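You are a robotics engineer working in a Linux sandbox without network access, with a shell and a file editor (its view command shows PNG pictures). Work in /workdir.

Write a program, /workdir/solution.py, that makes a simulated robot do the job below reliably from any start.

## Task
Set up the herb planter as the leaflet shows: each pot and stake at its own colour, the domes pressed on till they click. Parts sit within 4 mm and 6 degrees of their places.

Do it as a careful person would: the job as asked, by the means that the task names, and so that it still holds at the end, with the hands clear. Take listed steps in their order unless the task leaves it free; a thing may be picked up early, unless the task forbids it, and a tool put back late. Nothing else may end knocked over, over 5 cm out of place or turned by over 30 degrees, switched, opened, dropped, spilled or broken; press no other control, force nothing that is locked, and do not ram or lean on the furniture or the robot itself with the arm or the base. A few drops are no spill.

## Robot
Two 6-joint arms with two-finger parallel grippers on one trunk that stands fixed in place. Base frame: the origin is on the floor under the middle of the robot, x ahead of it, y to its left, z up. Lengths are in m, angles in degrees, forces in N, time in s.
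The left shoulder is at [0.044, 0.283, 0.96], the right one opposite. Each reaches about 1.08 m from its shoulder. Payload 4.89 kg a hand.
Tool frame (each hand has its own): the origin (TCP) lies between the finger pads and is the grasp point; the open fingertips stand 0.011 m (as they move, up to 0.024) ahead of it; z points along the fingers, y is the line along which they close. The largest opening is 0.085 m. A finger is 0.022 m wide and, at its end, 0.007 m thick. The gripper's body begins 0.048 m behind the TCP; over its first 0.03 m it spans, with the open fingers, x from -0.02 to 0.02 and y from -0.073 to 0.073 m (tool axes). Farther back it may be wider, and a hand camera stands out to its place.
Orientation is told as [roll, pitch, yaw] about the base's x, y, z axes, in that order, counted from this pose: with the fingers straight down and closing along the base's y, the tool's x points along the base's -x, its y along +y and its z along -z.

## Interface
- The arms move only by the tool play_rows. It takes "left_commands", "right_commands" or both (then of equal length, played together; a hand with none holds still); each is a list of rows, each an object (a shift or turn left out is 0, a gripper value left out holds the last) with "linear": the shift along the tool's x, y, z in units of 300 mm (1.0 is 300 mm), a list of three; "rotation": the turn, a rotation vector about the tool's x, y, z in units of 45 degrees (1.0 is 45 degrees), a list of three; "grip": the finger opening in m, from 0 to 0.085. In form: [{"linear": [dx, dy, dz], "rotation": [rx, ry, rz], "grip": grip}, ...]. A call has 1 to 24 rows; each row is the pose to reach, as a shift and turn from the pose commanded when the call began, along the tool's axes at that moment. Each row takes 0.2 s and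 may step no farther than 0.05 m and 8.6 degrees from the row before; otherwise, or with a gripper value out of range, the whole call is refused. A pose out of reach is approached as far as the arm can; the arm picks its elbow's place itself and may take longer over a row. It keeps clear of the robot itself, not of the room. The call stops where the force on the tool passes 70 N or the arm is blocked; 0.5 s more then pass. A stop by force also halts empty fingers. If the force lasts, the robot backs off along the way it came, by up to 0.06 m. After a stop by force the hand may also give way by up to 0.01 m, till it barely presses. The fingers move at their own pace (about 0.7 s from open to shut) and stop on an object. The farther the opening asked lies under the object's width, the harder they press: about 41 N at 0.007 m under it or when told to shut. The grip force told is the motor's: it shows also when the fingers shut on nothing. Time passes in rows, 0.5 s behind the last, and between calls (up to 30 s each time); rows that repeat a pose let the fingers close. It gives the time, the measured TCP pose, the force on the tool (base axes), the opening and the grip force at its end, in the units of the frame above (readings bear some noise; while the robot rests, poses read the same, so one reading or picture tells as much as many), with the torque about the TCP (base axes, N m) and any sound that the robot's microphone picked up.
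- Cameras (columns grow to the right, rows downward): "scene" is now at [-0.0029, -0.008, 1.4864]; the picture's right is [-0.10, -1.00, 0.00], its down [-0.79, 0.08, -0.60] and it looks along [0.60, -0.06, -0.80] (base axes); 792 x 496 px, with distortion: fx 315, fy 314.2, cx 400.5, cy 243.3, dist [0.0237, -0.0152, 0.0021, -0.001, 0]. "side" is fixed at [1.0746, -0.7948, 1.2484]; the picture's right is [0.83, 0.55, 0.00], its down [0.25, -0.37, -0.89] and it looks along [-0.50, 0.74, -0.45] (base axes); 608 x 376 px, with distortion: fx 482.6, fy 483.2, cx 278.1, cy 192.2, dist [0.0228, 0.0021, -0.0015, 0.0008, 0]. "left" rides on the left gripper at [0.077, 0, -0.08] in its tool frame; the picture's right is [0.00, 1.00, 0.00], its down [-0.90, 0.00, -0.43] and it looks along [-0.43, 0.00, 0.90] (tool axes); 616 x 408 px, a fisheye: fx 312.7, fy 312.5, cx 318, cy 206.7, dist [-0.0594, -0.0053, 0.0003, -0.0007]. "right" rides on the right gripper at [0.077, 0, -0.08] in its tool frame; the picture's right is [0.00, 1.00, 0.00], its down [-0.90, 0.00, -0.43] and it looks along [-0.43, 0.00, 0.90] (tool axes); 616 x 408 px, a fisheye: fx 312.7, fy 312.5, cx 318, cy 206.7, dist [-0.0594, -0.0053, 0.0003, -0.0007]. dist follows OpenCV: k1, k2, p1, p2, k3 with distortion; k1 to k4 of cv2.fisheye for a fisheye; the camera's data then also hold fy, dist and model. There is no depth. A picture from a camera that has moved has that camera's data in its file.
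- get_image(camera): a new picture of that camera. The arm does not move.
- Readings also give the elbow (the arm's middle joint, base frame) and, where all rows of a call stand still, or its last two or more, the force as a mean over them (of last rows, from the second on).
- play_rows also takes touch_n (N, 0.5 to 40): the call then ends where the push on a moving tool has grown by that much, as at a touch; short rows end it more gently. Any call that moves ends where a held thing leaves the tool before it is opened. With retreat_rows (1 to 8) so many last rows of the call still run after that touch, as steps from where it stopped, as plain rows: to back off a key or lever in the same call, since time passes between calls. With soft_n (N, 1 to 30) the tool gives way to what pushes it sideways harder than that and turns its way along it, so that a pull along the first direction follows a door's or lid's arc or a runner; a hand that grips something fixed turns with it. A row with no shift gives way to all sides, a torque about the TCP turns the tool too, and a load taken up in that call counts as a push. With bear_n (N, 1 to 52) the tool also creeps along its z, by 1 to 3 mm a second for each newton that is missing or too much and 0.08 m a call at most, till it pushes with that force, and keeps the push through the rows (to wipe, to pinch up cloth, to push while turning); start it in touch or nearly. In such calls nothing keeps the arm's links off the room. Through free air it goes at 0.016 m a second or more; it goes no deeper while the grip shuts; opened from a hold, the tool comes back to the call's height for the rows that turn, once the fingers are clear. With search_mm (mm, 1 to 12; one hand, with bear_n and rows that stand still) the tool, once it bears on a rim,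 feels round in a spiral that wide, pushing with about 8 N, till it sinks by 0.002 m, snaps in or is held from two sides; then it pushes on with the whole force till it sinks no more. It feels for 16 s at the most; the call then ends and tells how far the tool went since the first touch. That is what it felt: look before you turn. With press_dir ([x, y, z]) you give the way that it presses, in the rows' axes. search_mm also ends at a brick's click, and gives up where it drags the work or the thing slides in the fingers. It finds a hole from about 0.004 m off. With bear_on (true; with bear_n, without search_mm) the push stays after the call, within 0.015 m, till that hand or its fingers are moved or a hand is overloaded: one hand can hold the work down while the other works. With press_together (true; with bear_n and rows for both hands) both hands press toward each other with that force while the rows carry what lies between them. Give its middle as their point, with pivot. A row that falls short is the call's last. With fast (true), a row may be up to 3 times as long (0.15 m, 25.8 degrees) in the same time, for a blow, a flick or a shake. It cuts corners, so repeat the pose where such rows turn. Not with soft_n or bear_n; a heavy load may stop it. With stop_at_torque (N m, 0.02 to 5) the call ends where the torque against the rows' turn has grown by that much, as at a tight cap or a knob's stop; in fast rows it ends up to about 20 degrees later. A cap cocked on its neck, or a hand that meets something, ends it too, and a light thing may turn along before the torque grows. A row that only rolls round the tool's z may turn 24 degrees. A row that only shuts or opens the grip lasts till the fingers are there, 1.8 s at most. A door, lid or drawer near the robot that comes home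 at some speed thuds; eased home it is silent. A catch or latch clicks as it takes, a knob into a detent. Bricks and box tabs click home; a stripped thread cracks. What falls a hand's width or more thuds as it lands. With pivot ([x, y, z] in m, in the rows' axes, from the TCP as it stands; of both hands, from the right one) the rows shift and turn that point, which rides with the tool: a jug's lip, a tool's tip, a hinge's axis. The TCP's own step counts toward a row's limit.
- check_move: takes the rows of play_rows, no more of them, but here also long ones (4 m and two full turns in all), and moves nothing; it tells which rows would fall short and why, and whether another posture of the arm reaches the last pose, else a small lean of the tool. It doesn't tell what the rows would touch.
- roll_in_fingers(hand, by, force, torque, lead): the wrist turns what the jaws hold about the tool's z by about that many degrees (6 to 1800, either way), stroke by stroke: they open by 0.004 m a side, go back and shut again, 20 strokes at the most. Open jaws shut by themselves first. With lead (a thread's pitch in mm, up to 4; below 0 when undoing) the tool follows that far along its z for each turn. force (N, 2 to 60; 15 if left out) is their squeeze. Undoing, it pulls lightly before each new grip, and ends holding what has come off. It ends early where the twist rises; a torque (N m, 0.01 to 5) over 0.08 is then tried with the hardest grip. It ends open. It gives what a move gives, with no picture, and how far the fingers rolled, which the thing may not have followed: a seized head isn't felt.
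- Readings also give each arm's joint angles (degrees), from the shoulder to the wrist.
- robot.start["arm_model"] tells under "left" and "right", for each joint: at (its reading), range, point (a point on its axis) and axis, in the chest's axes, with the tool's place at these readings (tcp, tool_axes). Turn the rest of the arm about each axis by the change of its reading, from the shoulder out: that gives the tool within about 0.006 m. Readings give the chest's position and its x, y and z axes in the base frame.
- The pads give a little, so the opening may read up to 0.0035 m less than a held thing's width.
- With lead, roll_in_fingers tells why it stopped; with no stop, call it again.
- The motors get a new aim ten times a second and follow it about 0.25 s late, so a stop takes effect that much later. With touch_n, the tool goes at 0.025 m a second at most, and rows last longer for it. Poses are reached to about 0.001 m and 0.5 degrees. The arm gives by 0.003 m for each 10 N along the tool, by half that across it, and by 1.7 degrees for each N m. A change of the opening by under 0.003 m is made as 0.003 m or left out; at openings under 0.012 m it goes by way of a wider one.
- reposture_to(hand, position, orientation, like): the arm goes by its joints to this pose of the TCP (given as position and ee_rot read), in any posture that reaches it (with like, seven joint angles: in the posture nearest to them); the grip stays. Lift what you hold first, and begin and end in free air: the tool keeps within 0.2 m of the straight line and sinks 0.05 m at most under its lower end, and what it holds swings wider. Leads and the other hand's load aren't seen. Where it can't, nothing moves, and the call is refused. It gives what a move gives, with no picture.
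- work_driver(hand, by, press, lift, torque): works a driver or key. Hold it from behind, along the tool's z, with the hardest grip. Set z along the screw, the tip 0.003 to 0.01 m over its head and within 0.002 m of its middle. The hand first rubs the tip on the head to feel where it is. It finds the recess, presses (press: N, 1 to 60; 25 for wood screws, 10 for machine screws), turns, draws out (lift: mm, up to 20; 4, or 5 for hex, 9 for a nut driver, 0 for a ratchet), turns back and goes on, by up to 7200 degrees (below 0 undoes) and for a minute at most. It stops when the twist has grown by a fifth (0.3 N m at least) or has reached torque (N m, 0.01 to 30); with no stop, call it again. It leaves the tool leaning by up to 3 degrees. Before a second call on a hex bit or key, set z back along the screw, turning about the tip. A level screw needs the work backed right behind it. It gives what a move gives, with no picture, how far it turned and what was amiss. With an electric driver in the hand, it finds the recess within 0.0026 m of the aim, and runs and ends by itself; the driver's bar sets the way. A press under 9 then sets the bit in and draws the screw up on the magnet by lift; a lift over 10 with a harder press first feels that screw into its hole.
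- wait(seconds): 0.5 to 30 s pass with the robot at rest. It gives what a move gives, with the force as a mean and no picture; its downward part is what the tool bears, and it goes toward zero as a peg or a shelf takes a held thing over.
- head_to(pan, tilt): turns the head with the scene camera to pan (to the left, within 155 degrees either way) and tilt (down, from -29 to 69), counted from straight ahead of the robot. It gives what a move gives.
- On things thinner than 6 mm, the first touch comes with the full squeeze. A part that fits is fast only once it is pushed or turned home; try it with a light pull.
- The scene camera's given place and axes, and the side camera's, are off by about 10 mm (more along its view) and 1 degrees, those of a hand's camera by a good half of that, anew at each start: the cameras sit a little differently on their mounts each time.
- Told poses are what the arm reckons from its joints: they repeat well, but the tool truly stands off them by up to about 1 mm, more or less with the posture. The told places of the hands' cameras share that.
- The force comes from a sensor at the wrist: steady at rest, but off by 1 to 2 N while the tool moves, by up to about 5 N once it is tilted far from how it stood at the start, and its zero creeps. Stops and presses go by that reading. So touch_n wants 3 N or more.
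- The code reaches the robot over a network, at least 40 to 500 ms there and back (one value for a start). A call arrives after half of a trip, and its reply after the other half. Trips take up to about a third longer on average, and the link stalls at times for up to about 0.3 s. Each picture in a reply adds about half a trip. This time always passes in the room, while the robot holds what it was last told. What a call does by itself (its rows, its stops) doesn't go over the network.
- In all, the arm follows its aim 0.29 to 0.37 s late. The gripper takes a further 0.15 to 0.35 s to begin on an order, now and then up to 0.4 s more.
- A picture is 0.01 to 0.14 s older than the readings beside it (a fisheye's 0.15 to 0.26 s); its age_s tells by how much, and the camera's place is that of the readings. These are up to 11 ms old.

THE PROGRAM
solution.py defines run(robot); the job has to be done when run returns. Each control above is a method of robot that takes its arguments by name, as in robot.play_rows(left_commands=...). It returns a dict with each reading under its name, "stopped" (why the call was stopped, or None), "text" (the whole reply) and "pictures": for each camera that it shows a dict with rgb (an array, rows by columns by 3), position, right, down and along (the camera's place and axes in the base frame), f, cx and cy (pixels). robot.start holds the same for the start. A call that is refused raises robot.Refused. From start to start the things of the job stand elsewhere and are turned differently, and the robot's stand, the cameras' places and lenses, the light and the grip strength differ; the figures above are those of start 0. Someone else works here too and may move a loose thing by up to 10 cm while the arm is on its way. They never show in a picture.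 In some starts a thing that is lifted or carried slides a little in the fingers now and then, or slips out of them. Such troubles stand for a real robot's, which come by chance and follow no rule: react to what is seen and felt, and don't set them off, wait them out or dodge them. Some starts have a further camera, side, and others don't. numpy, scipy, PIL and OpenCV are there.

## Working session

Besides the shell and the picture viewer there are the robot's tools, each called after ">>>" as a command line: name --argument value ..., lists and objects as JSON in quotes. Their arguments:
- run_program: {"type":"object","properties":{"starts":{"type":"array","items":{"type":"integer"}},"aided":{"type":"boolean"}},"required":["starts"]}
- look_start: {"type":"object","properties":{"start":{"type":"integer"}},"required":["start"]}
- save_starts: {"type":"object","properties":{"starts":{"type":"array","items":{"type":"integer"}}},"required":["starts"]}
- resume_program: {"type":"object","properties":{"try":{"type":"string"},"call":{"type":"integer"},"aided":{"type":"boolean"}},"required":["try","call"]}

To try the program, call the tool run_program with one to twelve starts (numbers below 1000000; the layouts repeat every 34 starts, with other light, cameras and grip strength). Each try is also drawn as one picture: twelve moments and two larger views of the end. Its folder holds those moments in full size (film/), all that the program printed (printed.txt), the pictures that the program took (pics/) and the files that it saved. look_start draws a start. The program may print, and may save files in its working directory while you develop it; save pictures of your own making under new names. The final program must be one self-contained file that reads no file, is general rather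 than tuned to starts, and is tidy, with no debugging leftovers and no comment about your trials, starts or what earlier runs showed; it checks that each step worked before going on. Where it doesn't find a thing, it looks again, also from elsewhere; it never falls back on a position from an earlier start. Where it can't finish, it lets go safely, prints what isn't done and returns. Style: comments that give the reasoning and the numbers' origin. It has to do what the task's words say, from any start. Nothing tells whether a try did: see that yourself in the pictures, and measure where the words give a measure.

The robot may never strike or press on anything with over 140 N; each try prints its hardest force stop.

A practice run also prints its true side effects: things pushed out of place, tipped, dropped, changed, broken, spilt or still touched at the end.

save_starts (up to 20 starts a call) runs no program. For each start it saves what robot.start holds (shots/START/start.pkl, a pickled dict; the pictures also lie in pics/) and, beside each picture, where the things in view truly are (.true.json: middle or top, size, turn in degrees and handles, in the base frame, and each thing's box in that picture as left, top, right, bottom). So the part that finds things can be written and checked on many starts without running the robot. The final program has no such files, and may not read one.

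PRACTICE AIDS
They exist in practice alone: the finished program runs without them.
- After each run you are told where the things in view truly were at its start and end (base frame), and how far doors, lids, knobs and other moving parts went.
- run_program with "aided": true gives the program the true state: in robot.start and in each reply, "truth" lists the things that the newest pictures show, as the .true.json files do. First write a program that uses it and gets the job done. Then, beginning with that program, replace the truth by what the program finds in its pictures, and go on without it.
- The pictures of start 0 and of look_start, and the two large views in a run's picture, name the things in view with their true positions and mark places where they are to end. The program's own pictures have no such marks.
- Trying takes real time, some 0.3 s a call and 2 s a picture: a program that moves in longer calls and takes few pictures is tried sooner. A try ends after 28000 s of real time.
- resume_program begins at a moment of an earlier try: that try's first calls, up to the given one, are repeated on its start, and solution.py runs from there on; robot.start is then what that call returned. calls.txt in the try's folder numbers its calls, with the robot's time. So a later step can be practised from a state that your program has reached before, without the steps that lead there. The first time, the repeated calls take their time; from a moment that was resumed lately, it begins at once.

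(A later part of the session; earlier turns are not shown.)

```bash
cd /workdir; cat src/c_vision.py
```

```text
# ------------------------------------------------------------------------------------ seeing

def balanced(rgb):
    """Takes out the colour cast, judged by the pixels that are grey or white under some light."""
    some = rgb[::6, ::6].reshape(-1, 3)
    red, green, blue = some.T
    grey = ((abs(2 * green - red - blue) < 0.15 * green) & (abs(red - blue) < 0.4 * green)
            & (green > 80) & (some.max(1) < 250))
    return rgb / np.median(some[grey] / green[grey, None], 0) if grey.sum() > 100 else rgb


class View:
    """A picture with its camera. A hand camera's pose is corrected by its arm's mount."""

    def __init__(self, picture, arm=None, opening=85):
        self.rgb = balanced(picture["rgb"].astype(np.float32))
        axes = np.c_[picture["right"], picture["down"], picture["along"]]
        self.told = pose(np.multiply(picture["position"], 1000),
                         Rotation.from_matrix(axes).as_matrix())
        self.focal = np.array([picture["f"], picture.get("fy", picture["f"])])
        self.middle = np.array([picture["cx"], picture["cy"]])
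        self.dist = np.r_[picture.get("dist", []), np.zeros(5)]
        self.fisheye = picture.get("model") == "fisheye"
        self.arm, self.opening = arm, int(round(opening))

    @property
    def camera(self):
        return self.told @ self.arm.mount if self.arm else self.told

    def pixels(self, q):
        """The pixels of points that are given in the camera's frame (OpenCV's lens models)."""
        k = self.dist
        if self.fisheye:
            r = np.hypot(q[..., 0], q[..., 1]) + 1e-9
            t = np.arctan2(r, q[..., 2]).clip(0, 1.4)  # farther out the lens model folds back
            xy = q[..., :2] * (t * np.polyval([k[3], k[2], k[1], k[0], 1], t * t) / r)[..., None]
        else:
            x, y = np.moveaxis(q[..., :2] / q[..., 2:].clip(1), -1, 0).clip(-2, 2)
            r2 = x * x + y * y
            g = np.polyval([k[4], k[1], k[0], 1], r2)
            xy = np.stack([x * g + 2 * k[2] * x * y + k[3] * (r2 + 2 * x * x),
                           y * g + k[2] * (r2 + 2 * y * y) + 2 * k[3] * x * y], -1)
        return xy * self.focal + self.middle

    def project(self, points):
        return self.pixels(apply(inv(self.camera), points))

    def inside(self, px):
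        ok = ((px > 4) & (px < np.array(self.rgb.shape[1::-1]) - 5)).all(-1)
        # A fisheye's picture goes dark about 305 px from its middle.
        return ok & (norm(px - self.middle, axis=-1) < 295) if self.fisheye else ok

    def sample(self, px):
        grid = px.reshape(len(px), -1, 2).astype(np.float32)
        out = cv2.remap(self.rgb, grid, None, cv2.INTER_LINEAR, borderMode=cv2.BORDER_REPLICATE)
        return out.reshape(px.shape[:-1] + (3,))

    def sees(self, points, others=()):
        """Whether points are in the picture and not behind the fingers or the other things."""
        ok = self.inside(self.project(points))
        if self.arm:
            others = [*others, (gripper(self.opening), self.told @ inv(CAMERA))]
        eye = self.camera[:3, 3]
        for shape, T in others:
            back = inv(T)
            ok[ok] = ~shape.hides(apply(back, points[ok]), apply(back, eye), 1.0)
        return ok


# The hand camera in the tool frame, as the robot tells it.
CAMERA = shift(77, 0, -79.5) @ turn(Y, -25.48) @ turn(Z, 90)


def outline(view, shape, T, others):
    """The bits of a shape's edges that should show in a view, and their kinds: 2 for marks,
    1 for the outline against the background, and 0 for creases and edges before the thing's
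    own body, which may be faint."""
    eye = apply(inv(T), view.camera[:3, 3])
    middle, _, n1, n2, _ = shape.bits.transpose(1, 0, 2)
    front1, front2 = (((eye - middle) * n).sum(1) > 0 for n in (n1, n2))
    keep = (front1 != front2) | front1 & ((n1 * n2).sum(1) < 0.5)
    keep[keep] = ~shape.hides(middle[keep], eye, -0.2)
    keep[keep] = view.sees(apply(T, middle[keep]), others)
    beside = (middle + unit(n1 + n2) / 2)[keep]
    plain = (front1 != front2)[keep] & (shape.printed[keep] | ~shape.hides(beside, 2 * beside - eye, 0))
    bits = shape.bits[keep]
    bits[~plain, 4] = 0
    return bits, plain * (1 + shape.printed[keep])


def edge_peaks(view, bits, T, reach):
    """Looks across each bit for colour steps. Gives its outward normal in the picture, the
    offsets and strengths (0 to 1) of the strongest steps, and its weight (less under 6 px)."""
    middle, along, n1, n2, tone = bits.transpose(1, 0, 2)
    px = view.project(apply(T, middle))
    along = view.project(apply(T, middle + along / 2)) - view.project(apply(T, middle - along / 2))
    normal = unit(along)[:, ::-1] * (1, -1)
    outward = view.project(apply(T, middle + unit(n1 + n2) * 0.1)) - px
    normal *= np.where((normal * outward).sum(1) < 0, -1, 1)[:, None]
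    offsets = np.arange(-reach - 2, reach + 2.1, 0.5)
    lines = px[:, None] + offsets[:, None] * normal[:, None]
    profile = np.mean([view.sample(lines + along[:, None] * f) for f in (-.4, -.2, 0, .2, .4)], 0)
    slope = 2 * ndimage.gaussian_filter1d(profile, 1.5, axis=1, order=1, mode="nearest")
    slope = np.where(tone.any(1)[:, None], -(slope * tone[:, None]).sum(2), norm(slope, axis=2))
    slope *= 150 / (profile.mean((1, 2)) + 30)[:, None]  # steps count alike in light and shade
    before, here, after = slope[:, 3:-5], slope[:, 4:-4], slope[:, 5:-3]
    height = np.where((here > before) & (here >= after), here - 1, 0).clip(0)  # 1: the grain
    exact = offsets[4:-4] + (after - before) / (4 * (2 * here - before - after).clip(1e-6))
    best = np.argsort(-height, 1)[:, :2 + int(reach) // 4]
    height, exact = (np.take_along_axis(a, best, 1) for a in (height, exact))
    return normal, exact.clip(-reach, reach), height / (height + 6), (norm(along, axis=1) / 6).clip(0, 1)


class Fit:
    """Moves a shape till its edges lie on the colour steps in the views.

    spread tells how far the guess may be off, along and about the axes of the frame pivot.
    Unless toned, any colour step counts, as it has to for a pot on a ring of its own colour.
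    With mount_spread the camera's mount is fitted as well. The results are pose, mount,
    quality (how much of the outline and the marks is there, 0 to 1) and support (the same
    for each view).
    """

    SWELL = 0.4  # px by which blur and glare may shift all of an outline outward or inward

    def __init__(self, views, shape, guess, spread, pivot=None, others=(), toned=True,
                 mount_spread=(0,) * 6):
        self.views, self.shape, self.guess = views, shape, guess
        self.others, self.toned = others, toned
        self.pivot = guess @ pose(shape.centre) if pivot is None else pivot
        spread = np.r_[spread, mount_spread]
        self.basis = np.diag(spread)[spread > 0]
        x = np.zeros(len(self.basis))
        for wide in (True, False, False):
            x = self.improve(x, wide)
        self.pose, self.mount = self.placed(x)

    def placed(self, x):
        move = x @ self.basis
        return self.pivot @ step(move[:6]) @ inv(self.pivot) @ self.guess, step(move[6:])

    def improve(self, x, wide):
        places = [self.placed(x + d) for d in np.r_[[0 * x], np.eye(len(x)) * 0.01]]
        rows = []
        for k, view in enumerate(self.views):
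            poses = [view.camera @ inv(view.camera @ mount) @ T for T, mount in places]
            bits, kind = outline(view, self.shape, poses[0], self.others)
            bits[:, 4] *= self.toned
            if len(bits) > 2:
                px = np.array([view.project(apply(T, bits[:, 0])) for T in poses])
                rows.append(((px[1:] - px[0]) / 0.01, k, bits, kind, poses[0]))
        self.quality, self.support = 0, np.zeros(len(self.views))
        if not rows:
            return x
        # The first search reaches as far as twice the spread carries the edges.
        carry = np.median(np.concatenate([norm(row[0], axis=0).max(1) for row in rows]))
        reach = np.clip(2 * carry, 4, 40).round() if wide else 3
        found = []
        for motion, k, bits, kind, T in rows:
            normal, offset, strength, size = edge_peaks(self.views[k], bits, T, reach)
            found.append((np.c_[(motion * normal).sum(2).T, self.SWELL * (kind > 0)], offset,
                          strength * size[:, None], size, kind, np.full(len(bits), k)))
        J, offset, strength, size, kind, index = map(np.concatenate, zip(*found))
        # Each try is drawn toward the steps near it, by a pull that narrows to 0.7 px.
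        x = np.r_[x, 0]
        tries = np.random.default_rng(0).normal(size=(64 if wide else 1, len(x)))
        tries[0] = 0
        for width in np.geomspace(max(reach / 5, 1.2), 0.7, 12 if wide else 6):
            near = strength * np.exp(-0.5 * ((offset - (tries @ J.T)[..., None]) / width) ** 2)
            weight, target = near.max(2), offset[np.arange(len(J)), near.argmax(2)]
            weight /= 2 * width ** 2
            A = (J.T * weight[:, None]) @ J + np.eye(len(x))
            tries = np.linalg.solve(A, ((weight * target) @ J - x)[..., None])[..., 0]
        match = near.max(2)
        best = np.argmax(match.sum(1) - ((x + tries) ** 2).sum(1))

        def rate(chosen):
            """Outline and marks both have to be there; a few bits prove nothing."""
            groups = [chosen & (kind == k) for k in (1, 2)]
            shares = [match[best, g].sum() / size[g].sum() for g in groups if size[g].sum() > 3]
            return np.prod(shares) ** (1 / len(shares)) if shares else 0

        self.quality = rate(index >= 0)
        self.support = np.array([rate(index == k) for k in range(len(self.views))])
        return (x + tries[best])[:-1]


CELL = 3  # mm; about one pixel of the head camera on the table


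def cue(rgb, name):
    """How much each colour looks like the name: one of TONE, "light" or "dark"."""
    if name not in TONE:
        return np.log(rgb.min(-1).clip(110)) if name == "light" else -np.log(rgb[..., 1:].mean(-1) + 10)
    likeness = unit(rgb - rgb.mean(-1, keepdims=True)) @ np.array(list(TONE.values())).T
    hue = (likeness.argmax(-1) == list(TONE).index(name)) & (likeness.max(-1) > 0.9)
    return hue * ((np.ptp(rgb, axis=-1) / (rgb.max(-1) + 10) - 0.3) / 0.2).clip(0, 1)


def level_grid(centre, half):
    line = np.arange(-(half // CELL), half // CELL + 1) * CELL
    return np.stack(np.meshgrid(line, line, [0], indexing="ij"), -1)[:, :, 0] + centre


def cue_map(views, name, grid, others=()):
    """The views' mean cue on a level grid. Only things at that height line up in all views."""
    total, count = np.zeros((2,) + grid.shape[:2])
    coarse = grid[::4, ::4]
    for view in views:
        seen = view.sees(coarse.reshape(-1, 3), others).reshape(coarse.shape[:2])
        seen = np.kron(ndimage.binary_erosion(seen), np.ones((4, 4)))[:len(grid), :len(grid)]
        # Steep, near views count most: in them a thing hides little beside it.
        way = view.camera[:3, 3] - grid
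        weight = seen * (way[..., 2].clip(0) / (way ** 2).sum(-1)) ** 4
        total += weight * cue(view.sample(view.project(grid)), name)
        count += weight
    if count.any():
        total = np.where(count > 0, total / count.clip(1e-30), total.sum() / count.sum())
    return total.astype(np.float32)


def peaks(score, count, apart):
    tops = np.argwhere(score == ndimage.maximum_filter(score, 2 * apart // CELL + 1))
    return [tuple(p) for p in tops[np.argsort(-score[tuple(tops.T)])[:count]]]


def spot_deck(view, centre, half):
    """Finds the row of four coloured rings. Its length in the picture gives its height."""
    grid = level_grid(centre, half)
    ring = (abs(norm(level_grid(0, 36), axis=-1) - 27) < 7).astype(np.float32)
    maps = {colour: cv2.filter2D(cue_map([view], colour, grid), -1, ring / ring.sum())
            for colour in RING_X}
    best, found = 0.1, None  # a ring fills about half of its band
    for green, red in itertools.product(peaks(maps["green"], 8, 30), peaks(maps["red"], 8, 30)):
        row = np.subtract(red, green) / (RING_X["red"] - RING_X["green"])
        middle, scale = np.add(red, green) / 2, 1 / (CELL * norm(row) + 1e-9)
        score = min(maps[c][tuple(np.round(middle + x * row).astype(int))]
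                    for c, x in RING_X.items())
        if score > best and 0.75 < scale < 1.3:
            eye = view.camera[:3, 3]
            place = eye + scale * ((grid[green] + grid[red]) / 2 - eye)
            best, found = score, (pose(place) @ turn(Z, np.degrees(np.arctan2(row[1], row[0])))
                                  @ shift(y=-RING_Y))
    return found


def spot(views, shape, name, rest, heights, headings, centre, half, others):
    """Likely poses of a shape that lies as in rest, turned to one of the headings: where its
    level cut stands out from the band round it on all its long sides. Seen aslant, an upright
    thing smears out to opposite sides at its lowest and highest cut; what is left is its own."""
    grids = [level_grid((*centre[:2], height), half) for height in heights]
    seen = np.min([cue_map(views, name, grid, others) for grid in grids], 0)
    patch = level_grid(Z * np.mean(heights), shape.radius + 15)
    rest = shift(*-apply(rest, shape.centre)[:2]) @ rest
    scores = []
    for yaw in headings:
        gap = shape.distance(apply(inv(turn(Z, yaw) @ rest), patch.reshape(-1, 3)))
        inside = (gap < 1.5).reshape(patch.shape[:2])
        away, nearest = ndimage.distance_transform_edt(~inside, CELL, return_indices=True)
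        dx, dy = np.indices(inside.shape) - nearest
        side = np.round((np.degrees(np.arctan2(dy, dx)) - yaw) / 90) % 4
        bands = [(away > 4) & (away < 13) & (side == k) for k in range(4)]
        scores.append(np.min([cv2.filter2D(seen, -1, inside / inside.sum() - band / band.sum())
                              for band in bands if band.sum() > 0.1 * np.sum(bands)], 0))
    score, which = np.max(scores, 0), np.argmax(scores, 0)
    return [(score[p], shift(*grids[0][p][:2]) @ turn(Z, headings[which[p]]) @ rest)
            for p in peaks(score, 200, 18) if score[p] > 0.05]
```

```bash
cd /workdir; cat src/d_arm.py; cat src/z_dev.py
```

```text
# ------------------------------------------------------------------------------------ moving

class Trouble(Exception):
    """A step didn't work out."""


class Lost(Trouble):
    """A part can't be had, so that trying again is of no use."""


def raised(T, by):
    return shift(z=by) @ T


class Arm:
    """One arm with its gripper and camera."""

    def __init__(self, robot, side):
        self.robot, self.side = robot, side
        self.mount = np.eye(4)
        self.heard = []
        self.barred = []  # tool poses that turned out to be blocked
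        self.read(robot.start)
        model = robot.start["arm_model"][side]
        used = [0, 1, 3, 4, 5, 6]  # the model's third joint is a dummy
        chest = pose(np.multiply(robot.start["chest position"], 1000),
                     np.transpose(robot.start["chest axes"]))
        self.zero, self.limits = np.array(model["at"])[used], np.array(model["range"])[used]
        self.pivots = apply(chest, np.multiply(model["point"], 1000)[used])
        self.axes = unit(np.array(model["axis"])[used] @ chest[:3, :3].T)
        self.rest = chest @ pose(np.multiply(model["tcp"], 1000), np.transpose(model["tool_axes"]))

    def read(self, reply):
        side = self.side
        axes = Rotation.from_euler("xyz", reply[side + "_ee_rot"], degrees=True).as_matrix()
        self.tool = pose(np.multiply(reply[side + "_position"], 1000), axes) @ DOWN
        self.opening = 1000 * reply[side + "_opening"]
        self.force = np.array(reply[side + "_contact_force"])
        self.joints = np.delete(reply[side + "_joint angles"], 2)
        self.heard += [line for line in reply["text"].splitlines() if line.startswith("heard")]

    def forward(self, joints):
        """For rows of joint angles: the tool's poses, and the joints' places and axes."""
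        T = np.tile(np.eye(4), (len(joints), 1, 1))
        places, axes = [], []
        for pivot, axis, change in zip(self.pivots, self.axes, (joints - self.zero).T):
            places.append(T[:, :3, :3] @ pivot + T[:, :3, 3])
            axes.append(T[:, :3, :3] @ axis)
            link = np.tile(np.eye(4), (len(joints), 1, 1))
            link[:, :3, :3] = Rotation.from_rotvec(np.outer(change, axis), degrees=True).as_matrix()
            link[:, :3, 3] = pivot - link[:, :3, :3] @ pivot
            T = T @ link
        return T @ self.rest, np.stack(places, 1), np.stack(axes, 1)

    def solve(self, poses):
        """Joint angles for tool poses, elbow up and hand down, and which of them are usable."""
        poses = np.array(poses)
        out = poses[:, :2, 3] - self.pivots[0, :2]
        q = np.tile([0.0, 10, 90, 100, 90, 0], (len(poses), 1))
        # The arms are mirror images; each hand stands some 14 degrees inside its arm's plane.
        way = np.sign(self.axes[0, 2])
        q[:, 0] = way * np.degrees(np.arctan2(out[:, 1], out[:, 0])) - 14
        q[:, 5] = q[:, 0] - way * np.degrees(np.arctan2(-poses[:, 0, 1], poses[:, 1, 1]))
        for _ in range(20):
            T, places, axes = self.forward(q)
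            twist = Rotation.from_matrix(poses[:, :3, :3] @ T[:, :3, :3].transpose(0, 2, 1))
            # 300 mm, the hand's length, makes turns comparable with shifts.
            error = np.c_[poses[:, :3, 3] - T[:, :3, 3], 300 * twist.as_rotvec()]
            J = np.concatenate([np.cross(axes, T[:, None, :3, 3] - places), 300 * axes], 2)
            change = np.linalg.solve(J @ J.transpose(0, 2, 1) + 100 * np.eye(6), J @ error[..., None])
            q += np.degrees(change[..., 0]).clip(-25, 25)
            q[:, 2] = q[:, 2].clip(*self.limits[2])
        q[:, 5] = (q[:, 5] + 180) % 360 - 180
        usable = ((q > self.limits[:, 0] + 6) & (q < self.limits[:, 1] - 6)).all(1)
        return q, usable & (norm(error, axis=1) < 1) & (abs(q[:, 4] - 90) < 60)

    def strain(self, poses):
        """What speaks against these tool poses: infinite out of reach, else little where the
        elbow is neither stretched nor folded and the wrist is near the middle of its roll."""
        poses = np.array(poses)
        q, usable = self.solve(poses)
        cost = 0.2 * (abs(q[:, 2] - 85) - 40).clip(0) + 0.02 * abs(q[:, 5])
        cost += 0.6 * (-q[:, 1] - 12).clip(0)  # no camera sees where an elbow swings back to
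        # The other arm parks at 45 degrees; hand and wrist stay 400 mm before its plane.
        other = self.pivots[0] * (1, -1, 1)
        for points in (poses[:, :3, 3], poses[:, :3, 3] - 240 * poses[:, :3, 2]):
            usable &= (points - other) @ unit(X + Y * np.sign(self.pivots[0, 1])) > 400
        for T in self.barred:
            apart = norm((poses - T)[:, :3, 3], axis=1) / 60 + norm((poses - T)[:, :3, :3], axis=(1, 2))
            cost += np.where(apart < 0.15, np.inf, 20 * (1 - apart).clip(0))
        return np.where(usable, cost, np.inf)

    def links(self, tool):
        """Points along the forearm and the wrist; their housings reach 65 mm from these."""
        places = self.forward(self.solve([tool])[0])[1][0]
        return np.concatenate([np.linspace(a, b, 8) for a, b in zip(places[2:], places[3:])])

    def route(self, start, goal, pace):
        """Poses on the straight way between two, pace mm or a quarter as many degrees apart.
        The tool turns as it would with the joints moving evenly, so that the wrist never runs
        into the end of its roll."""
        q = self.solve([start, goal])[0]
        rough = self.forward(np.linspace(*q, 13))[0]
        turned = max(norm(rotvec(inv(a) @ b)) for a, b in zip(rough, rough[1:])) * 12
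        n = int(max(norm((goal - start)[:3, 3]), 4.4 * turned) / pace) + 2
        poses = self.forward(np.linspace(*q, n))[0]
        poses[:, :3, 3] = np.linspace(start[:3, 3], goal[:3, 3], n)
        return [start, *poses[1:-1], goal]

    def rows(self, poses, grip=None):
        fingers = {} if grip is None else {"grip": float(np.clip(grip, 0, 85)) / 1000}
        rows, spin = [], np.zeros(3)
        for T in inv(self.tool) @ np.array(poses):
            # Past half a turn the rotation vector has to grow on instead of flipping over.
            spin = min(rotvec(T), rotvec(T) - 360 * unit(rotvec(T)), key=lambda r: norm(r - spin))
            rows.append({"linear": (T[:3, 3] / 300).tolist(), "rotation": (spin / 45).tolist(), **fingers})
        return {self.side + "_commands": rows}

    def can(self, *goals):
        """Asks the robot whether the arm gets to one or two poses in turn, each from above."""
        poses = []
        for start, goal in zip((self.tool, *goals), goals):
            poses += [*self.route(raised(start, 60), raised(goal, 60), 200), goal]
        return "fall short" not in self.robot.check_move(**self.rows(poses))["text"]

    def play(self, poses, grip=None, **options):
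        """Plays tool poses as rows. Gives why it stopped early, or None."""
        for first in range(0, len(poses), 24):
            reply = self.robot.play_rows(**self.rows(poses[first:first + 24], grip), **options)
            self.read(reply)
            if reply["stopped"] or "out of reach" in reply["text"]:
                return reply["stopped"] or "out of reach"
        return None

    def move(self, *waypoints, pace=40, settle=0, **options):
        """Goes straight from pose to pose, pace mm and at most 7.5 degrees a row."""
        poses, last = [], self.tool
        for T in waypoints:
            leg = inv(last) @ T
            six = np.r_[leg[:3, 3], rotvec(leg)]
            n = int(max(norm(six[:3]) / pace, norm(six[3:]) / 7.5)) + 1
            poses += [last @ step(six * k / n) for k in range(1, n + 1)]
            last = T
        return self.play(poses + [last] * settle, **options)

    def go(self, *waypoints, **options):
        """A move through free air. If it is blocked, the hand goes back the way it came."""
        def apart(T):
            return norm((T - self.tool)[:3, 3]) + 2 * norm(rotvec(inv(T) @ self.tool))

        way = [self.tool, *waypoints]
        why = self.move(*waypoints, **options)
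        if why and "left the tool" in why:
            raise Trouble("the part slipped out of the fingers")
        if why or apart(way[-1]) > 15:
            self.barred.append(way[-1])
            self.move(*way[max(0, np.argmin([apart(T) for T in way]) - 1)::-1], pace=20)
            raise Trouble(f"the {self.side} arm was held up")

    def feel(self, goal, force=4):
        """Moves gently till it touches (3 mm rows; 4 N is just over the sensor's drift).
        Gives how far it stayed short of the goal."""
        self.move(goal, pace=3, touch_n=force)
        return norm((self.tool - goal)[:3, 3])

    def grip(self, opening):
        self.play([self.tool], grip=opening)

    def look(self):
        picture = self.robot.get_image(camera=self.side)["pictures"][self.side]
        return View(picture, self, self.opening)




# ---- development hooks
import pickle, time, traceback
np.set_printoptions(suppress=True, precision=1, linewidth=200, floatmode='fixed')
DEV = dict(log=open('log.txt', 'w'), shots=[], events=[], truth={}, t=0, calls=0, job=None, K=None)
NAMES = {'green': 'basil', 'yellow': 'dill', 'purple': 'thyme', 'red': 'cress'}
def _log(*a):
    print(f"[{DEV['calls']} {DEV['t']:.0f}s p{len(DEV['shots'])-1}]", *a, file=DEV['log'], flush=True)
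def _true(part, T):
    n = part.name.split()
    key = 'clear dome' if n[0] == 'dome' else {'deck': 'pot deck', 'gauge': 'water gauge', 'mast': 'lamp mast', 'lamp': 'grow lamp', 'tank': 'none'}.get(n[0]) or NAMES[n[0]] + (' seedling pot' if n[1] == 'pot' else ' stake')
    c = apply(T, {'pot': (0, 0, 35), 'deck': (0, 0, 4)}.get(n[-1] if n[0] != 'dome' else '', part.shape.centre))
    m = [x for x in DEV['truth'] if x['name'] == key]
    if not m: return ''
    x = min(m, key=lambda x: norm(np.multiply(x['centre'], 1e3) - c))
    return f"ERR{DEV['K'][:3, :3].T @ (c - np.multiply(x['centre'], 1e3))} t{x['tilt']} y{x['yaw'] - heading(DEV['K']):.0f}"
def _uv(T):
    L = inv(DEV['K']) @ T
    return f"{L[:3, 3]} t{angle(L[:3, 2], Z):.1f} y{heading(L):.1f}"
def _tool(T):
    L = inv(DEV['K']) @ T
    return f"{L[:3, 3]} r{rotvec(L @ inv(DOWN)).round()}"
def note(what, part, *a):
    if DEV['K'] is None:
        DEV['K'] = shift(z=-DEV['job'].deck.pose[2, 3]) @ level(DEV['job'].deck.pose)
    ev = dict(what=what, part=part.name, shot=len(DEV['shots']) - 1, call=DEV['calls'], poses={p.name: p.pose for p in DEV['job'].parts}, board=DEV['job'].board, K=DEV['K'])
    if a and isinstance(a[0], Fit):
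        f = a[0]; ev.update(pose=f.pose, guess=f.guess, views=[getattr(v, 'index', -1) for v in f.views], support=f.support)
        more = ''
        if what == 'held':
            e = inv(a[1].tool) @ f.pose @ inv(a[2]); more = f"slide{e[:3, 3]}{rotvec(e)} q{a[3]:.2f}/{a[4]:.2f}"; ev.update(tool=a[1].tool, held=a[2])
        if what == 'check': more = f"off{a[1][:3, 3]}{rotvec(a[1])}"
        if what == 'base': e = inv(part.pose) @ f.pose; more = f"d{e[:3, 3]}{rotvec(e)}"
        if what == 'pinned': more = f"high {a[1]:.1f}"
        if what == 'candidate': more = f"score {a[1]:.2f}"
        if what == 'calibrated': m = DEV['job'].active.mount; more = f"{m[:3, 3]}{rotvec(m)}"
        _log(what, part.name, _uv(f.pose), f"q{f.quality:.2f}", (f.support * 100).astype(int), more, _true(part, f.pose))
    elif what == 'plan':
        _log(what, part.name, f"cost {a[0]:.1f}", a[1].side, _tool(a[3]), '->', _tool(a[4]))
    elif what == 'peck':
        _log(what, part.name, a[0], a[1], 'F', a[2].force, f'op {a[2].opening:.1f}', a[2].heard)
    elif what in ('gripped', 'pressed'):
        _log(what, part.name, _tool(a[0].tool), 'F', a[0].force, f'op {a[0].opening:.1f}', a[0].heard, *a[1:])
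    else:
        _log(what, part.name, *a)
    DEV['events'].append(ev)
_print = print
def print(*a, **k):
    _print(*a, **k)
    if not k: _log('PRINT', *a)
def _moves(truth):
    old = DEV.setdefault('old', {x['name'] + str(x['centre']): x for x in DEV['truth0']})
    job = DEV['job']; busy = DEV.get('busy', '')
    for x in truth:
        same = [k for k, o in old.items() if o['name'] == x['name']]
        d = [1e3 * norm(np.subtract(old[k]['centre'], x['centre'])) for k in same]
        if d and min(d) < 4: continue
        now = [str(y['centre']) for y in truth]
        cand = [(e, k) for e, k in zip(d, same) if str(old[k]['centre']) not in now]
        c = apply(inv(DEV['K']), np.multiply(x['centre'], 1e3)).round()
        if cand and (x['name'] != 'clear dome' or len(same) == 4):
            e, k = min(cand); o = old.pop(k)
            _log('MOVED', x['name'], apply(inv(DEV['K']), np.multiply(o['centre'], 1e3)).round(), '->', c, f"t{x['tilt']} y{x['yaw'] - heading(DEV['K']):.0f}")
        old[x['name'] + str(x['centre'])] = x
class _Robot:
    def __init__(s, r): s.r, s.start = r, r.start
    def __getattr__(s, n):
        f = getattr(s.r, n)
        if n == 'Refused': return f
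        def call(**k):
            r = f(**k); DEV['calls'] += 1; DEV['t'] = r.get('time_s', DEV['t'])
            if r.get('truth'):
                DEV['truth'] = r['truth']
                if n == 'get_image' and DEV['K'] is not None: _moves(r['truth'])
            if n == 'check_move' and 'fall short' in r['text']: _log('CHECK', r['text'][:300])
            if n == 'play_rows':
                extra = [l for l in r['text'].split('\n') if not l.startswith(('time_s', 'left_', 'right_', 'chest', 'head', 'left joints', 'right joints')) and 'changed by as much' not in l]
                if extra: _log('TEXT', extra)
            if n == 'get_image':
                p = dict(r['pictures'][k['camera']]); name = f"s{len(DEV['shots']):03d}.png"; cv2.imwrite(name, p.pop('rgb')[..., ::-1])
                DEV['shots'].append(dict(pic=p, file=name, camera=k['camera'], truth=r.get('truth')))
            return r
        return call
_look = Arm.look
def look(s):
    v = _look(s); v.index = len(DEV['shots']) - 1; DEV['shots'][-1].update(call=DEV['calls'], opening=s.opening, tool=s.tool, mount=s.mount); return v
Arm.look = look
_init = Job.__init__
def init(s, r): DEV['job'] = s; _init(s, r); DEV['arms'] = list(s.arms)
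Job.__init__ = init
_run = run
def run(robot):
    t = time.time(); DEV['truth0'] = robot.start.get('truth') or []
    try: _run(_Robot(robot))
    except Exception: print(traceback.format_exc())
    for _ in range(1 if DEV['truth0'] else 0):
        r = robot.get_image(camera='scene'); _log('END', [(x['name'], apply(inv(DEV['K']), np.multiply(x['centre'], 1e3)).round().astype(int).tolist(), x['tilt']) for x in r['truth']])
    pickle.dump(dict(shots=DEV['shots'], events=DEV['events'], mounts={a.side: a.mount for a in DEV['arms']}, start={k: v for k, v in robot.start.items() if k != 'pictures'}), open('dev.pkl', 'wb'))
    _print(f"real {time.time() - t:.0f}s cpu {time.process_time():.0f}s shots {len(DEV['shots'])}")
```

```bash
cd /workdir; cat src/e_job.py
```

```text
# ----------------------------------------------------------------------------------- the job

SEEN = 0.25  # a fit's quality is 0.35 to 0.75 on the thing itself, and mostly under 0.2 on clutter


def note(*what):
    pass


def gap(a, Ta, b, Tb):
    """About how far two shapes are apart; below zero where they overlap."""
    a, b, move = a.bulk, b.bulk, inv(Tb) @ Ta
    if b.distance(apply(move, [a.centre]))[0] > a.radius + 10:
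        return np.inf
    return min(b.distance(apply(move, np.r_[a.points[::2], a.cores])).min(),
               a.distance(apply(inv(move), b.points[::3])).min())


class Job:
    def __init__(self, robot):
        self.robot = robot
        self.arms = [Arm(robot, side) for side in ("left", "right")]
        self.parts = make_parts()
        self.tank, self.deck = self.parts[:2]
        self.active = None  # the arm at work; the other one is parked
        self.board = None   # the height of the kit's board
        self.holders = []   # poses of the holders in which stakes and gauge stood
        self.mistaken = []  # (shape, place) where a closer look or a grasp found nothing

    # -- where things are

    def others(self, *but):
        things = [(p.shape, p.pose) for p in self.parts if p.pose is not None and p not in but]
        if self.tank.pose is not None and self.tank not in but:
            things.append((LEAFLET, self.tank.pose))
        return things

    def obstacles(self, *but):
        return self.others(*but) + [(HOLDER, T) for T in self.holders]

    def room(self, arm, tool, opening, *but):
        """The least room that hand and arm have in this pose."""
        shape, links = hand(int(opening)), arm.links(tool)
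        gaps = [min(gap(shape, tool, other, T), other.distance(apply(inv(T), links)).min() - 65)
                for other, T in self.obstacles(*but)]
        return min([apply(tool, shape.points)[:, 2].min() - self.board + 3] + gaps)

    def choose(self, arm, tools, costs, opening, *but):
        """Of these tool poses the best that the arm reaches, also from above, with its cost."""
        lifted = [raised(T, 100) for T in tools]
        costs = costs + arm.strain(tools) + np.where(arm.solve(lifted)[1], 0, np.inf)
        best, found = np.inf, None
        for k in np.argsort(costs):
            if costs[k] >= best:
                break
            room = self.room(arm, tools[k], opening, *but)
            cost = costs[k] + 0.5 * max(0, 7 - room) ** 2
            if room > 0.5 and cost < best:
                best, found = cost, tools[k]
        return best, found

    # -- moving about

    def travel(self, arm, goal, part=None, held=None, **options):
        """Goes up, across and down. An empty hand stays above the highest loose part, whether
        seen or not; a part is carried no higher than it takes to clear what lies under it."""
        points, floor, pace = hand(int(max(arm.opening, options.get("grip", 0)))).points, 90, 40
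        if part:
            points, floor, pace = np.r_[points, apply(held, part.shape.bulk.points)], part.lift, 30

        def cells(places):  # 10 mm wide, over all that the arms reach
            return tuple((places[:, :2] / 10 + 150).astype(int).clip(0, 299).T)

        tops = np.full((300, 300), self.board + floor - 12.0)
        for shape, T in self.obstacles():
            places = apply(T, shape.bulk.points)
            np.maximum.at(tops, cells(places), places[:, 2])
        tops = ndimage.maximum_filter(tops, 5) + 15
        route = arm.route(arm.tool, goal, pace)
        needs = [T[2, 3] + (tops[cells(p)] - p[:, 2]).max() for T in route for p in [apply(T, points)]]
        needs = np.maximum(ndimage.maximum_filter1d(needs, 3), min(arm.tool[2, 3], goal[2, 3]))
        if not part:
            needs = np.maximum(needs, [T[2, 3] for T in route])
        needs[[0, -1]] = np.maximum(needs[[0, -1]], (arm.tool[2, 3], goal[2, 3]))
        heights = np.minimum(np.maximum.accumulate(needs), np.maximum.accumulate(needs[::-1])[::-1])
        route = [raised(T, height - T[2, 3]) for T, height in zip(route, heights)]
        # The arm lags by 0.3 s; repeating the corners keeps it from cutting them.
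        up = [route[0]] * 2 if heights[0] > arm.tool[2, 3] + 3 else []
        down = [route[-1]] * 2 + [goal] if heights[-1] > goal[2, 3] + 3 else []
        arm.go(*up, *route[1:-1], route[-1] if down else goal, *down, pace=pace + 5, **options)

    def park(self, arm):
        """Raises the hand and swings it out to its own side, clear of the other arm's work."""
        side = np.sign(arm.pivots[0, 1])
        self.travel(arm, shift(*arm.pivots[0, :2], self.board + 450) @ turn(Z, 45 * side)
                    @ shift(420) @ DOWN)

    def use(self, arm):
        if self.active not in (arm, None):
            self.park(self.active)
        self.active = arm

    def look_at(self, point, distance, like=None, arms=None, slant=None):
        """Takes a picture of a point from above, if it can with the tool turned about as in
        like, or from the direction slant."""
        # 18 degrees off the tool's axis the point shows well, and above the fingers.
        back = inv(shift(*CAMERA[:3, 3]) @ turn(Y, -18) @ shift(z=distance))
        tools = [shift(*point) @ turn(Z, yaw) @ turn(Y, lean) @ DOWN @ turn(Y, -18) @ back
                 for yaw in range(0, 360, 15) for lean in range(-40, 41, 20)]
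        for _ in range(5):
            options = []
            for arm in arms or self.arms:
                costs = np.array([0.1 * norm(rotvec(inv(like) @ T)) if like is not None else
                                  0.05 * angle(T[:3, 2], -Z) + 0.02 * norm(rotvec(inv(arm.tool) @ T))
                                  + 0.3 * angle((T @ CAMERA)[:3, 3] - point, slant) if slant is not None else
                                  0.2 * angle(T[:3, 2], -Z) + 0.02 * norm(rotvec(inv(arm.tool) @ T))
                                  for T in tools])
                options.append((*self.choose(arm, tools, costs + 6 * (arm is not self.active), 85), arm))
            _, tool, arm = min(options, key=lambda option: option[0])
            if tool is None:
                break
            self.use(arm)
            if not arm.can(tool):
                arm.barred.append(tool)
                continue
            with contextlib.suppress(Trouble):
                self.travel(arm, tool, settle=3, grip=85)
                return [arm.look()]
        return []

    # -- finding things

    def find_deck(self):
        """The head looks for the deck, first as it stands, then with the arms out of the way."""
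        pictures = self.robot.start["pictures"]
        for pan in (None, 0, -30, 30):
            if pan is not None:
                self.robot.head_to(pan=pan, tilt=50)
                pictures = self.robot.get_image(camera="scene")["pictures"]
            # All that the arms reach, at about the height of a table.
            self.deck.pose = spot_deck(View(pictures["scene"]), (550, 0, 760), 750)
            self.board = 760 if self.deck.pose is None else self.deck.pose[2, 3] - 18
            if pan is None:
                for arm in self.arms:
                    self.park(arm)
            if self.deck.pose is not None:
                return
        raise Trouble("the deck isn't to be seen")

    def calibrate(self, arm):
        """Finds how the hand's camera sits on its mount, from the deck seen from all round.
        Turns about the vertical show the sideways error, leans the error along the tool.
        Gives the pictures, or none if it didn't work."""
        deck = self.deck
        views = self.look_at(deck.centre, 320, arms=[arm])
        found = spot_deck(views[0], deck.centre, 300) if views else None
        if found is None:
            return []
        deck.pose = Fit(views, DECK, found, (3, 3, 6, 0, 0, 1)).pose
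        for yaw, lean, distance in ((90, 20, 210), (90, -20, 190), (180, 20, 220), (180, -20, 220),
                                    (0, -20, 220), (0, 20, 220), (-90, 0, 190)):
            like = deck.pose @ turn(Z, yaw) @ turn(Y, lean) @ DOWN
            views += self.look_at(deck.centre, distance, like, [arm])
        for size in (1, 0.3):  # the task tells of some 6 mm and 0.6 degrees
            fit = Fit(views, DECK, deck.pose, size * np.array((6, 6, 6, 0, 0, 1)),
                      mount_spread=size * np.array((5, 5, 5, 0.6, 0.6, 0.6)))
            deck.pose, arm.mount = fit.pose, arm.mount @ fit.mount
        note("calibrated", deck, fit)
        deck.views, self.board = views[-3:], deck.pose[2, 3] - 18
        return views if fit.support.min() > SEEN else []

    def survey(self, distance=310):
        """Pictures of the board and its borders, most spots from two or more of them."""
        stations = [(x, -110) for x in (360, 150, -60, -270)] + [(x, 80) for x in (-270, -60, 150, 360)]
        return [view for x, y in stations
                for view in self.look_at(apply(self.tank.pose, (x, y, -65)), distance)]

    def measure(self, part, views, guess, size=1.0):
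        """Fits a loose part in the views; size scales how far the guess may be off."""
        centre = apply(guess, (0, 0, 47) if part.shape is DOME else part.shape.centre)
        spread = size * np.array((6, 6, 4, part.tilt, part.tilt, 300 / part.shape.radius))
        holder = [(HOLDER, guess)] if part.lift > 30 else []
        return Fit(views, part.shape, guess, spread, pose(centre), self.others(part) + holder)

    def free(self, part, T, slack):
        """Whether a part could lie there: by the kit, and not within something else."""
        middle = apply(T, part.shape.centre)
        if part.base and AREA.distance(apply(inv(self.tank.pose), [middle]))[0] > 0:
            return False
        if any(shape is part.shape and norm(place - middle) < 15 for shape, place in self.mistaken):
            return False
        return all(gap(part.shape, T, *thing) > -slack for thing in self.others(part))

    def find(self, part, views, centre, half):
        """Searches the views for a part, and tells whether it was found."""
        part.pose = None
        turns = range(0, 360, int(500 / part.shape.radius)) if part.twins is not ROUND else [0]
        tall = [(shape, T) for shape, T in self.others() if shape in (TANK, LEAFLET)]
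        fits = []
        for score, guess in spot(views, part.shape, part.cue, raised(part.rest, self.board),
                                 np.add(self.board, part.cuts), turns, centre, half, tall):
            middle = apply(guess, part.shape.centre)
            near = sorted((v for v in views if v.sees(middle[None], tall)[0]),
                          key=lambda v: norm(v.camera[:3, 3] - middle))[:3]
            if near and self.free(part, guess, 7):
                fit = self.measure(part, near, self.measure(part, near, guess).pose, 0.4)
                note("candidate", part, fit, score)
                fits.append((fit.quality + score / 4, fit))
            if len(fits) == 20:
                break
        fits = [f for f in fits if f[1].quality > SEEN and self.free(part, f[1].pose, 2.5)]
        if fits:
            found = max(fits, key=lambda f: f[0])[1]
            part.pose, part.views = found.pose, found.views
            if "stake" in part.name and found.pose[:3, 0] @ self.tank.pose[:3, 0] < 0:
                part.pose = found.pose @ turn(Z, 180)  # it keeps facing the way it does
            note("found", part, found)
        return part.pose is not None

    def search(self, part):
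        """Looks for a part, first round where it was last, then all over the table."""
        if part.last is not None:
            centre = np.r_[part.last[:2], self.board]
            views = [view for yaw, lean in ((0, 28), (90, 28), (0, -28), (90, -28))
                     for view in self.look_at(centre, 270, slant=apply(turn(Z, yaw) @ turn(Y, lean), Z))]
            note("searching", part, len(views))
            if self.find(part, views, centre, 220):
                return
            raise Lost(f"the {part.name} isn't to be found")
        if not self.find(part, self.survey(), self.tank.centre, 540):
            raise Lost(f"the {part.name} isn't to be found")

    # -- handling a part

    def plan(self, part):
        """The arm and grasp that serve both where the part lies and where it has to go."""
        for _ in range(8):
            options = []
            for arm, grasp in itertools.product(self.arms, part.grasps):
                cost = grasp.cost + 3 * (arm is not self.active)
                ends = []
                for T, opening in ((part.pose, grasp.width + 16), (part.goal, grasp.width + 7)):
                    tools = [T @ twin @ grasp.tool for twin in part.twins]
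                    leans = np.array([angle(T[:3, 2], -Z) for T in tools])
                    more, tool = self.choose(arm, tools, np.where(leans < 60, 0.05 * leans, np.inf),
                                             opening, part)
                    cost += more
                    ends.append(tool)
                options.append((cost, arm, grasp, *ends))
            cost, arm, grasp, pick, place = min(options, key=lambda option: option[0])
            if cost == np.inf:
                break
            self.use(arm)
            note("plan", part, cost, arm, grasp, pick, place)
            if arm.can(pick, place):
                return arm, grasp, pick, place
            arm.barred.append(place if arm.can(pick) else pick)
        raise Lost(f"no grasp reaches the {part.name}")

    def fetch(self, part):
        """Looks at the part once more from just above, takes it and lifts it."""
        for _ in range(5):
            if part.pose is None:
                self.search(part)
            arm, grasp, pick, place = self.plan(part)
            grip = inv(part.pose) @ pick
            part.last = part.centre
            self.travel(arm, pick @ shift(z=-60), settle=3, grip=grasp.width + 16)
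            view = arm.look()
            fit = self.measure(part, [view], part.pose, 0.4)
            note("hover", part, fit)
            if fit.quality < SEEN:
                self.mistaken.append((part.shape, part.centre))
                part.pose = None
                continue
            if norm(apply(fit.pose, part.shape.centre) - part.centre) > 5:
                part.views = []  # it has been moved since they were taken
            fit = self.measure(part, [view, *part.views[:3]], fit.pose, 0.3)
            note("hover2", part, fit)
            part.pose, part.views = fit.pose, fit.views
            if norm(part.centre - part.last) < 4 and angle(pick[:3, 2], (part.pose @ grip)[:3, 2]) < 5:
                break
        else:
            raise Trouble(f"the {part.name} isn't where it was seen")
        pick = part.pose @ grip
        arm.go(pick @ shift(z=-40))
        if arm.feel(pick, 6) > 3:
            arm.barred.append(pick)
            raise Trouble(f"the fingers met something beside the {part.name}")
        arm.go(pick, settle=1)
        arm.grip(grasp.squeeze)
        note("gripped", part, arm)
        part.pose = None
        self.check_hold(arm, part, grasp)
        arm.go(raised(arm.tool, part.lift), pace=8)
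        self.check_hold(arm, part, grasp)
        return arm, grasp, place

    def check_hold(self, arm, part, grasp):
        # The pads give by up to 3.5 mm; empty fingers shut to the opening asked.
        if not max(grasp.width - 4, grasp.squeeze + 1) < arm.opening < grasp.width + 3:
            raise Trouble(f"the {part.name} isn't in the fingers")

    def see_held(self, part, arm, view, held):
        """How a part sits in the fingers. It can only slide along the pads and turn between
        them. One picture tells depth poorly, so it counts as slid only if that fits clearly better."""
        firm, slid = (Fit([view], part.shape, arm.tool @ held, spread, arm.tool, self.others())
                      for spread in ((0.4, 0.3, 0.4, 0.2, 0.5, 0.5), (3, 0.3, 4, 0.3, 6, 1)))
        fit = slid if slid.quality > firm.quality + 0.06 else firm
        note("held", part, fit, arm, held, firm.quality, slid.quality)
        if fit.quality < SEEN / 2:
            raise Trouble(f"the {part.name} doesn't show in the fingers")
        return inv(arm.tool) @ fit.pose

    def insert(self, part, arm, grasp, place):
        """Brings the held part over its hole, sees how it sits in the fingers, and feels it in."""
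        held = inv(grasp.tool)
        seat = inv(part.base.pose) @ place @ held
        self.travel(arm, raised(place, part.hover), part, held, settle=3)

        def miss():
            return (inv(part.base.pose) @ arm.tool @ held)[:3, 3] - seat[:3, 3]

        line = np.arange(-40, 41) / 10
        offsets = np.stack(np.meshgrid(line, line, indexing="ij"), -1)
        for peck in range(48):
            self.check_hold(arm, part, grasp)
            if peck % 16 == 0:
                if peck:
                    arm.go(raised(arm.tool, part.hover - part.depth), settle=3)
                view, seen_at = arm.look(), arm.tool
                held = self.see_held(part, arm, view, held)
                self.refresh(part.base, [view], [(part.shape, arm.tool @ held)])
                # Where the hole may lie, seen from the aim: mostly within 0.6 mm, rarely 2 mm.
                belief = sum(weight * np.exp(-(offsets ** 2).sum(-1) / (2 * spread ** 2))
                             for weight, spread in ((1, 0.6 + peck / 40), (0.02, 2)))
            chance = ndimage.uniform_filter(belief, [int(20 * p) + 1 for p in part.play])
            offset = offsets[np.unravel_index(chance.argmax(), chance.shape)]
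            aim = part.base.pose @ shift(*offset) @ seat @ inv(held)
            arm.go(raised(aim, part.depth + 4), pace=10, settle=1)
            if norm(miss()[:2] - offset) > min(part.play) / 2:
                arm.go(raised(aim, part.depth + 4), settle=1)
            arm.feel(raised(aim, -3))
            note("peck", part, offset, miss(), arm)
            self.check_hold(arm, part, grasp)
            high = miss()[2] - part.depth
            if high < -min(7, 0.4 * part.depth):
                break
            if peck % 16 == 0 and abs(high) > 0.8:
                # The touch tells how far down the foot is, which settles the picture's depth.
                guess = raised(seen_at @ held, -high)
                fit = Fit([view], part.shape, guess, (2, 0.3, 0.2, 0.3, 2, 0.5),
                          pose(guess[:3, 3], np.c_[np.cross(seen_at[:3, 1], Z), seen_at[:3, 1], Z]),
                          self.others())
                note("pinned", part, fit, high)
                held = inv(seen_at) @ fit.pose if fit.quality > SEEN else held
            belief *= 1 - 0.85 * (abs(offsets - miss()[:2]) < part.play).all(-1)
            arm.go(raised(arm.tool, 2))
        else:
            raise Trouble(f"the {part.name} doesn't go in")
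        for force in (7, 12):
            if miss()[2] > 1.5:
                arm.feel(raised(arm.tool, -miss()[2] - 3), force)
                note("peck", part, offset, miss(), arm)
        part.pose = arm.tool @ held
        arm.grip(grasp.width + 7)
        arm.go(arm.tool @ shift(z=-60), pace=15, settle=3)

    def refresh(self, part, views, more=()):
        """A fresh measure of something that a part goes into; it may have been nudged."""
        others = self.others(part) + list(more)
        if part.name == "mast":  # it leans by up to 1.2 degrees in its socket
            fit = Fit(views, part.shape, part.pose, (0.4, 0.4, 0.3, 0.8, 0.8, 0.5),
                      part.pose @ shift(z=20), others)
        else:
            fit = Fit(views, part.shape, part.pose, (0.7, 0.7, 0.2, 0.05, 0.05, 0.2), part.pose, others)
        note("base", part, fit)
        if fit.quality > SEEN:
            part.pose = fit.pose

    def check(self, part, views):
        """Whether the part is seen to sit in its place."""
        self.refresh(part.base, views)
        fit = Fit(views, part.shape, part.pose, (1.2, 1.2, 0.8, 1.2, 1.2, 1.2),
                  others=self.others(part), toned=False)
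        part.pose = min((fit.pose @ twin for twin in part.twins),
                        key=lambda T: norm(rotvec(inv(part.goal) @ T)))
        error = inv(part.goal) @ part.pose
        off = apply(error, part.shape.centre) - part.shape.centre
        note("check", part, fit, error)
        part.views = views
        # Until it has clicked a dome stands a little high, and the lamp sags on the loose mast.
        allowed = {DOME: 6, LAMP: 5}.get(part.shape, 3.5)
        if fit.quality < SEEN * 0.8:
            part.pose = None
            return False
        return norm(off) < allowed and angle(error[:3, 2], Z) < 5

    def click(self, dome, arm):
        """Presses on the knob with shut fingertips till the dome is heard to click."""
        tip = fingertip(0)
        top = level(dome.pose @ shift(z=47))
        tools = [top @ turn(Z, yaw) @ DOWN @ shift(z=-tip) for yaw in range(0, 360, 15)]
        costs = np.array([0.05 * norm(rotvec(inv(arm.tool) @ T)) for T in tools])
        tool = self.choose(arm, tools, costs, 0, dome)[1]
        if tool is None:
            raise Trouble("no hand reaches the dome's knob")
        arm.go(raised(tool, 45), settle=4, grip=0)
        arm.go(raised(tool, 6))
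        arm.feel(raised(tool, -5))
        note("pressed", dome, arm, 4)
        for force in (30, 52):  # push fits take 5 to 45 N
            if not any("snap" in line for line in arm.heard):
                arm.move(arm.tool, settle=10, bear_n=force)
                note("pressed", dome, arm, force)
        arm.move(raised(arm.tool, 50), pace=20)
        return any("snap" in line for line in arm.heard)

    def install(self, part):
        for attempt in range(4):
            try:
                arm, grasp, place = self.fetch(part)
                arm.heard.clear()
                self.insert(part, arm, grasp, place)
                part.placed = self.check(part, [arm.look()])
                if part.placed and part.shape is DOME:
                    part.placed = self.click(part, arm)
                if part.placed:
                    return
                print(f"the {part.name} doesn't sit right")
            except Lost as trouble:
                print(trouble)
                return
            except Trouble as trouble:
                print(trouble)
                note("trouble", part)
                arm = self.active
                part.last, part.pose = arm.tool[:3, 3], None
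                arm.grip(min(85, arm.opening + 30))
                arm.move(arm.tool @ shift(z=-50), pace=15)

    def run(self):
        self.find_deck()
        views = {arm: self.calibrate(arm) for arm in self.arms}
        self.arms = [arm for arm in self.arms if views[arm]]
        self.find(self.tank, sum(views.values(), []), self.deck.centre, 380)
        views = self.survey()
        self.tank.pose = self.measure(self.tank, views, self.tank.pose, 0.3).pose
        for part in self.parts[2:]:
            if self.find(part, views, self.tank.centre, 540) and part.lift > 30:
                self.holders.append(part.pose)
        for part in self.parts[1:]:
            pot = [p for p in self.parts if part.name.endswith("the " + p.name)]
            if part.base is self.tank or part.base.placed and all(p.placed for p in pot):
                self.install(part)
        self.park(self.active)
        print("not done:", [p.name for p in self.parts[1:] if not p.placed])


def run(robot):
    Job(robot).run()
```

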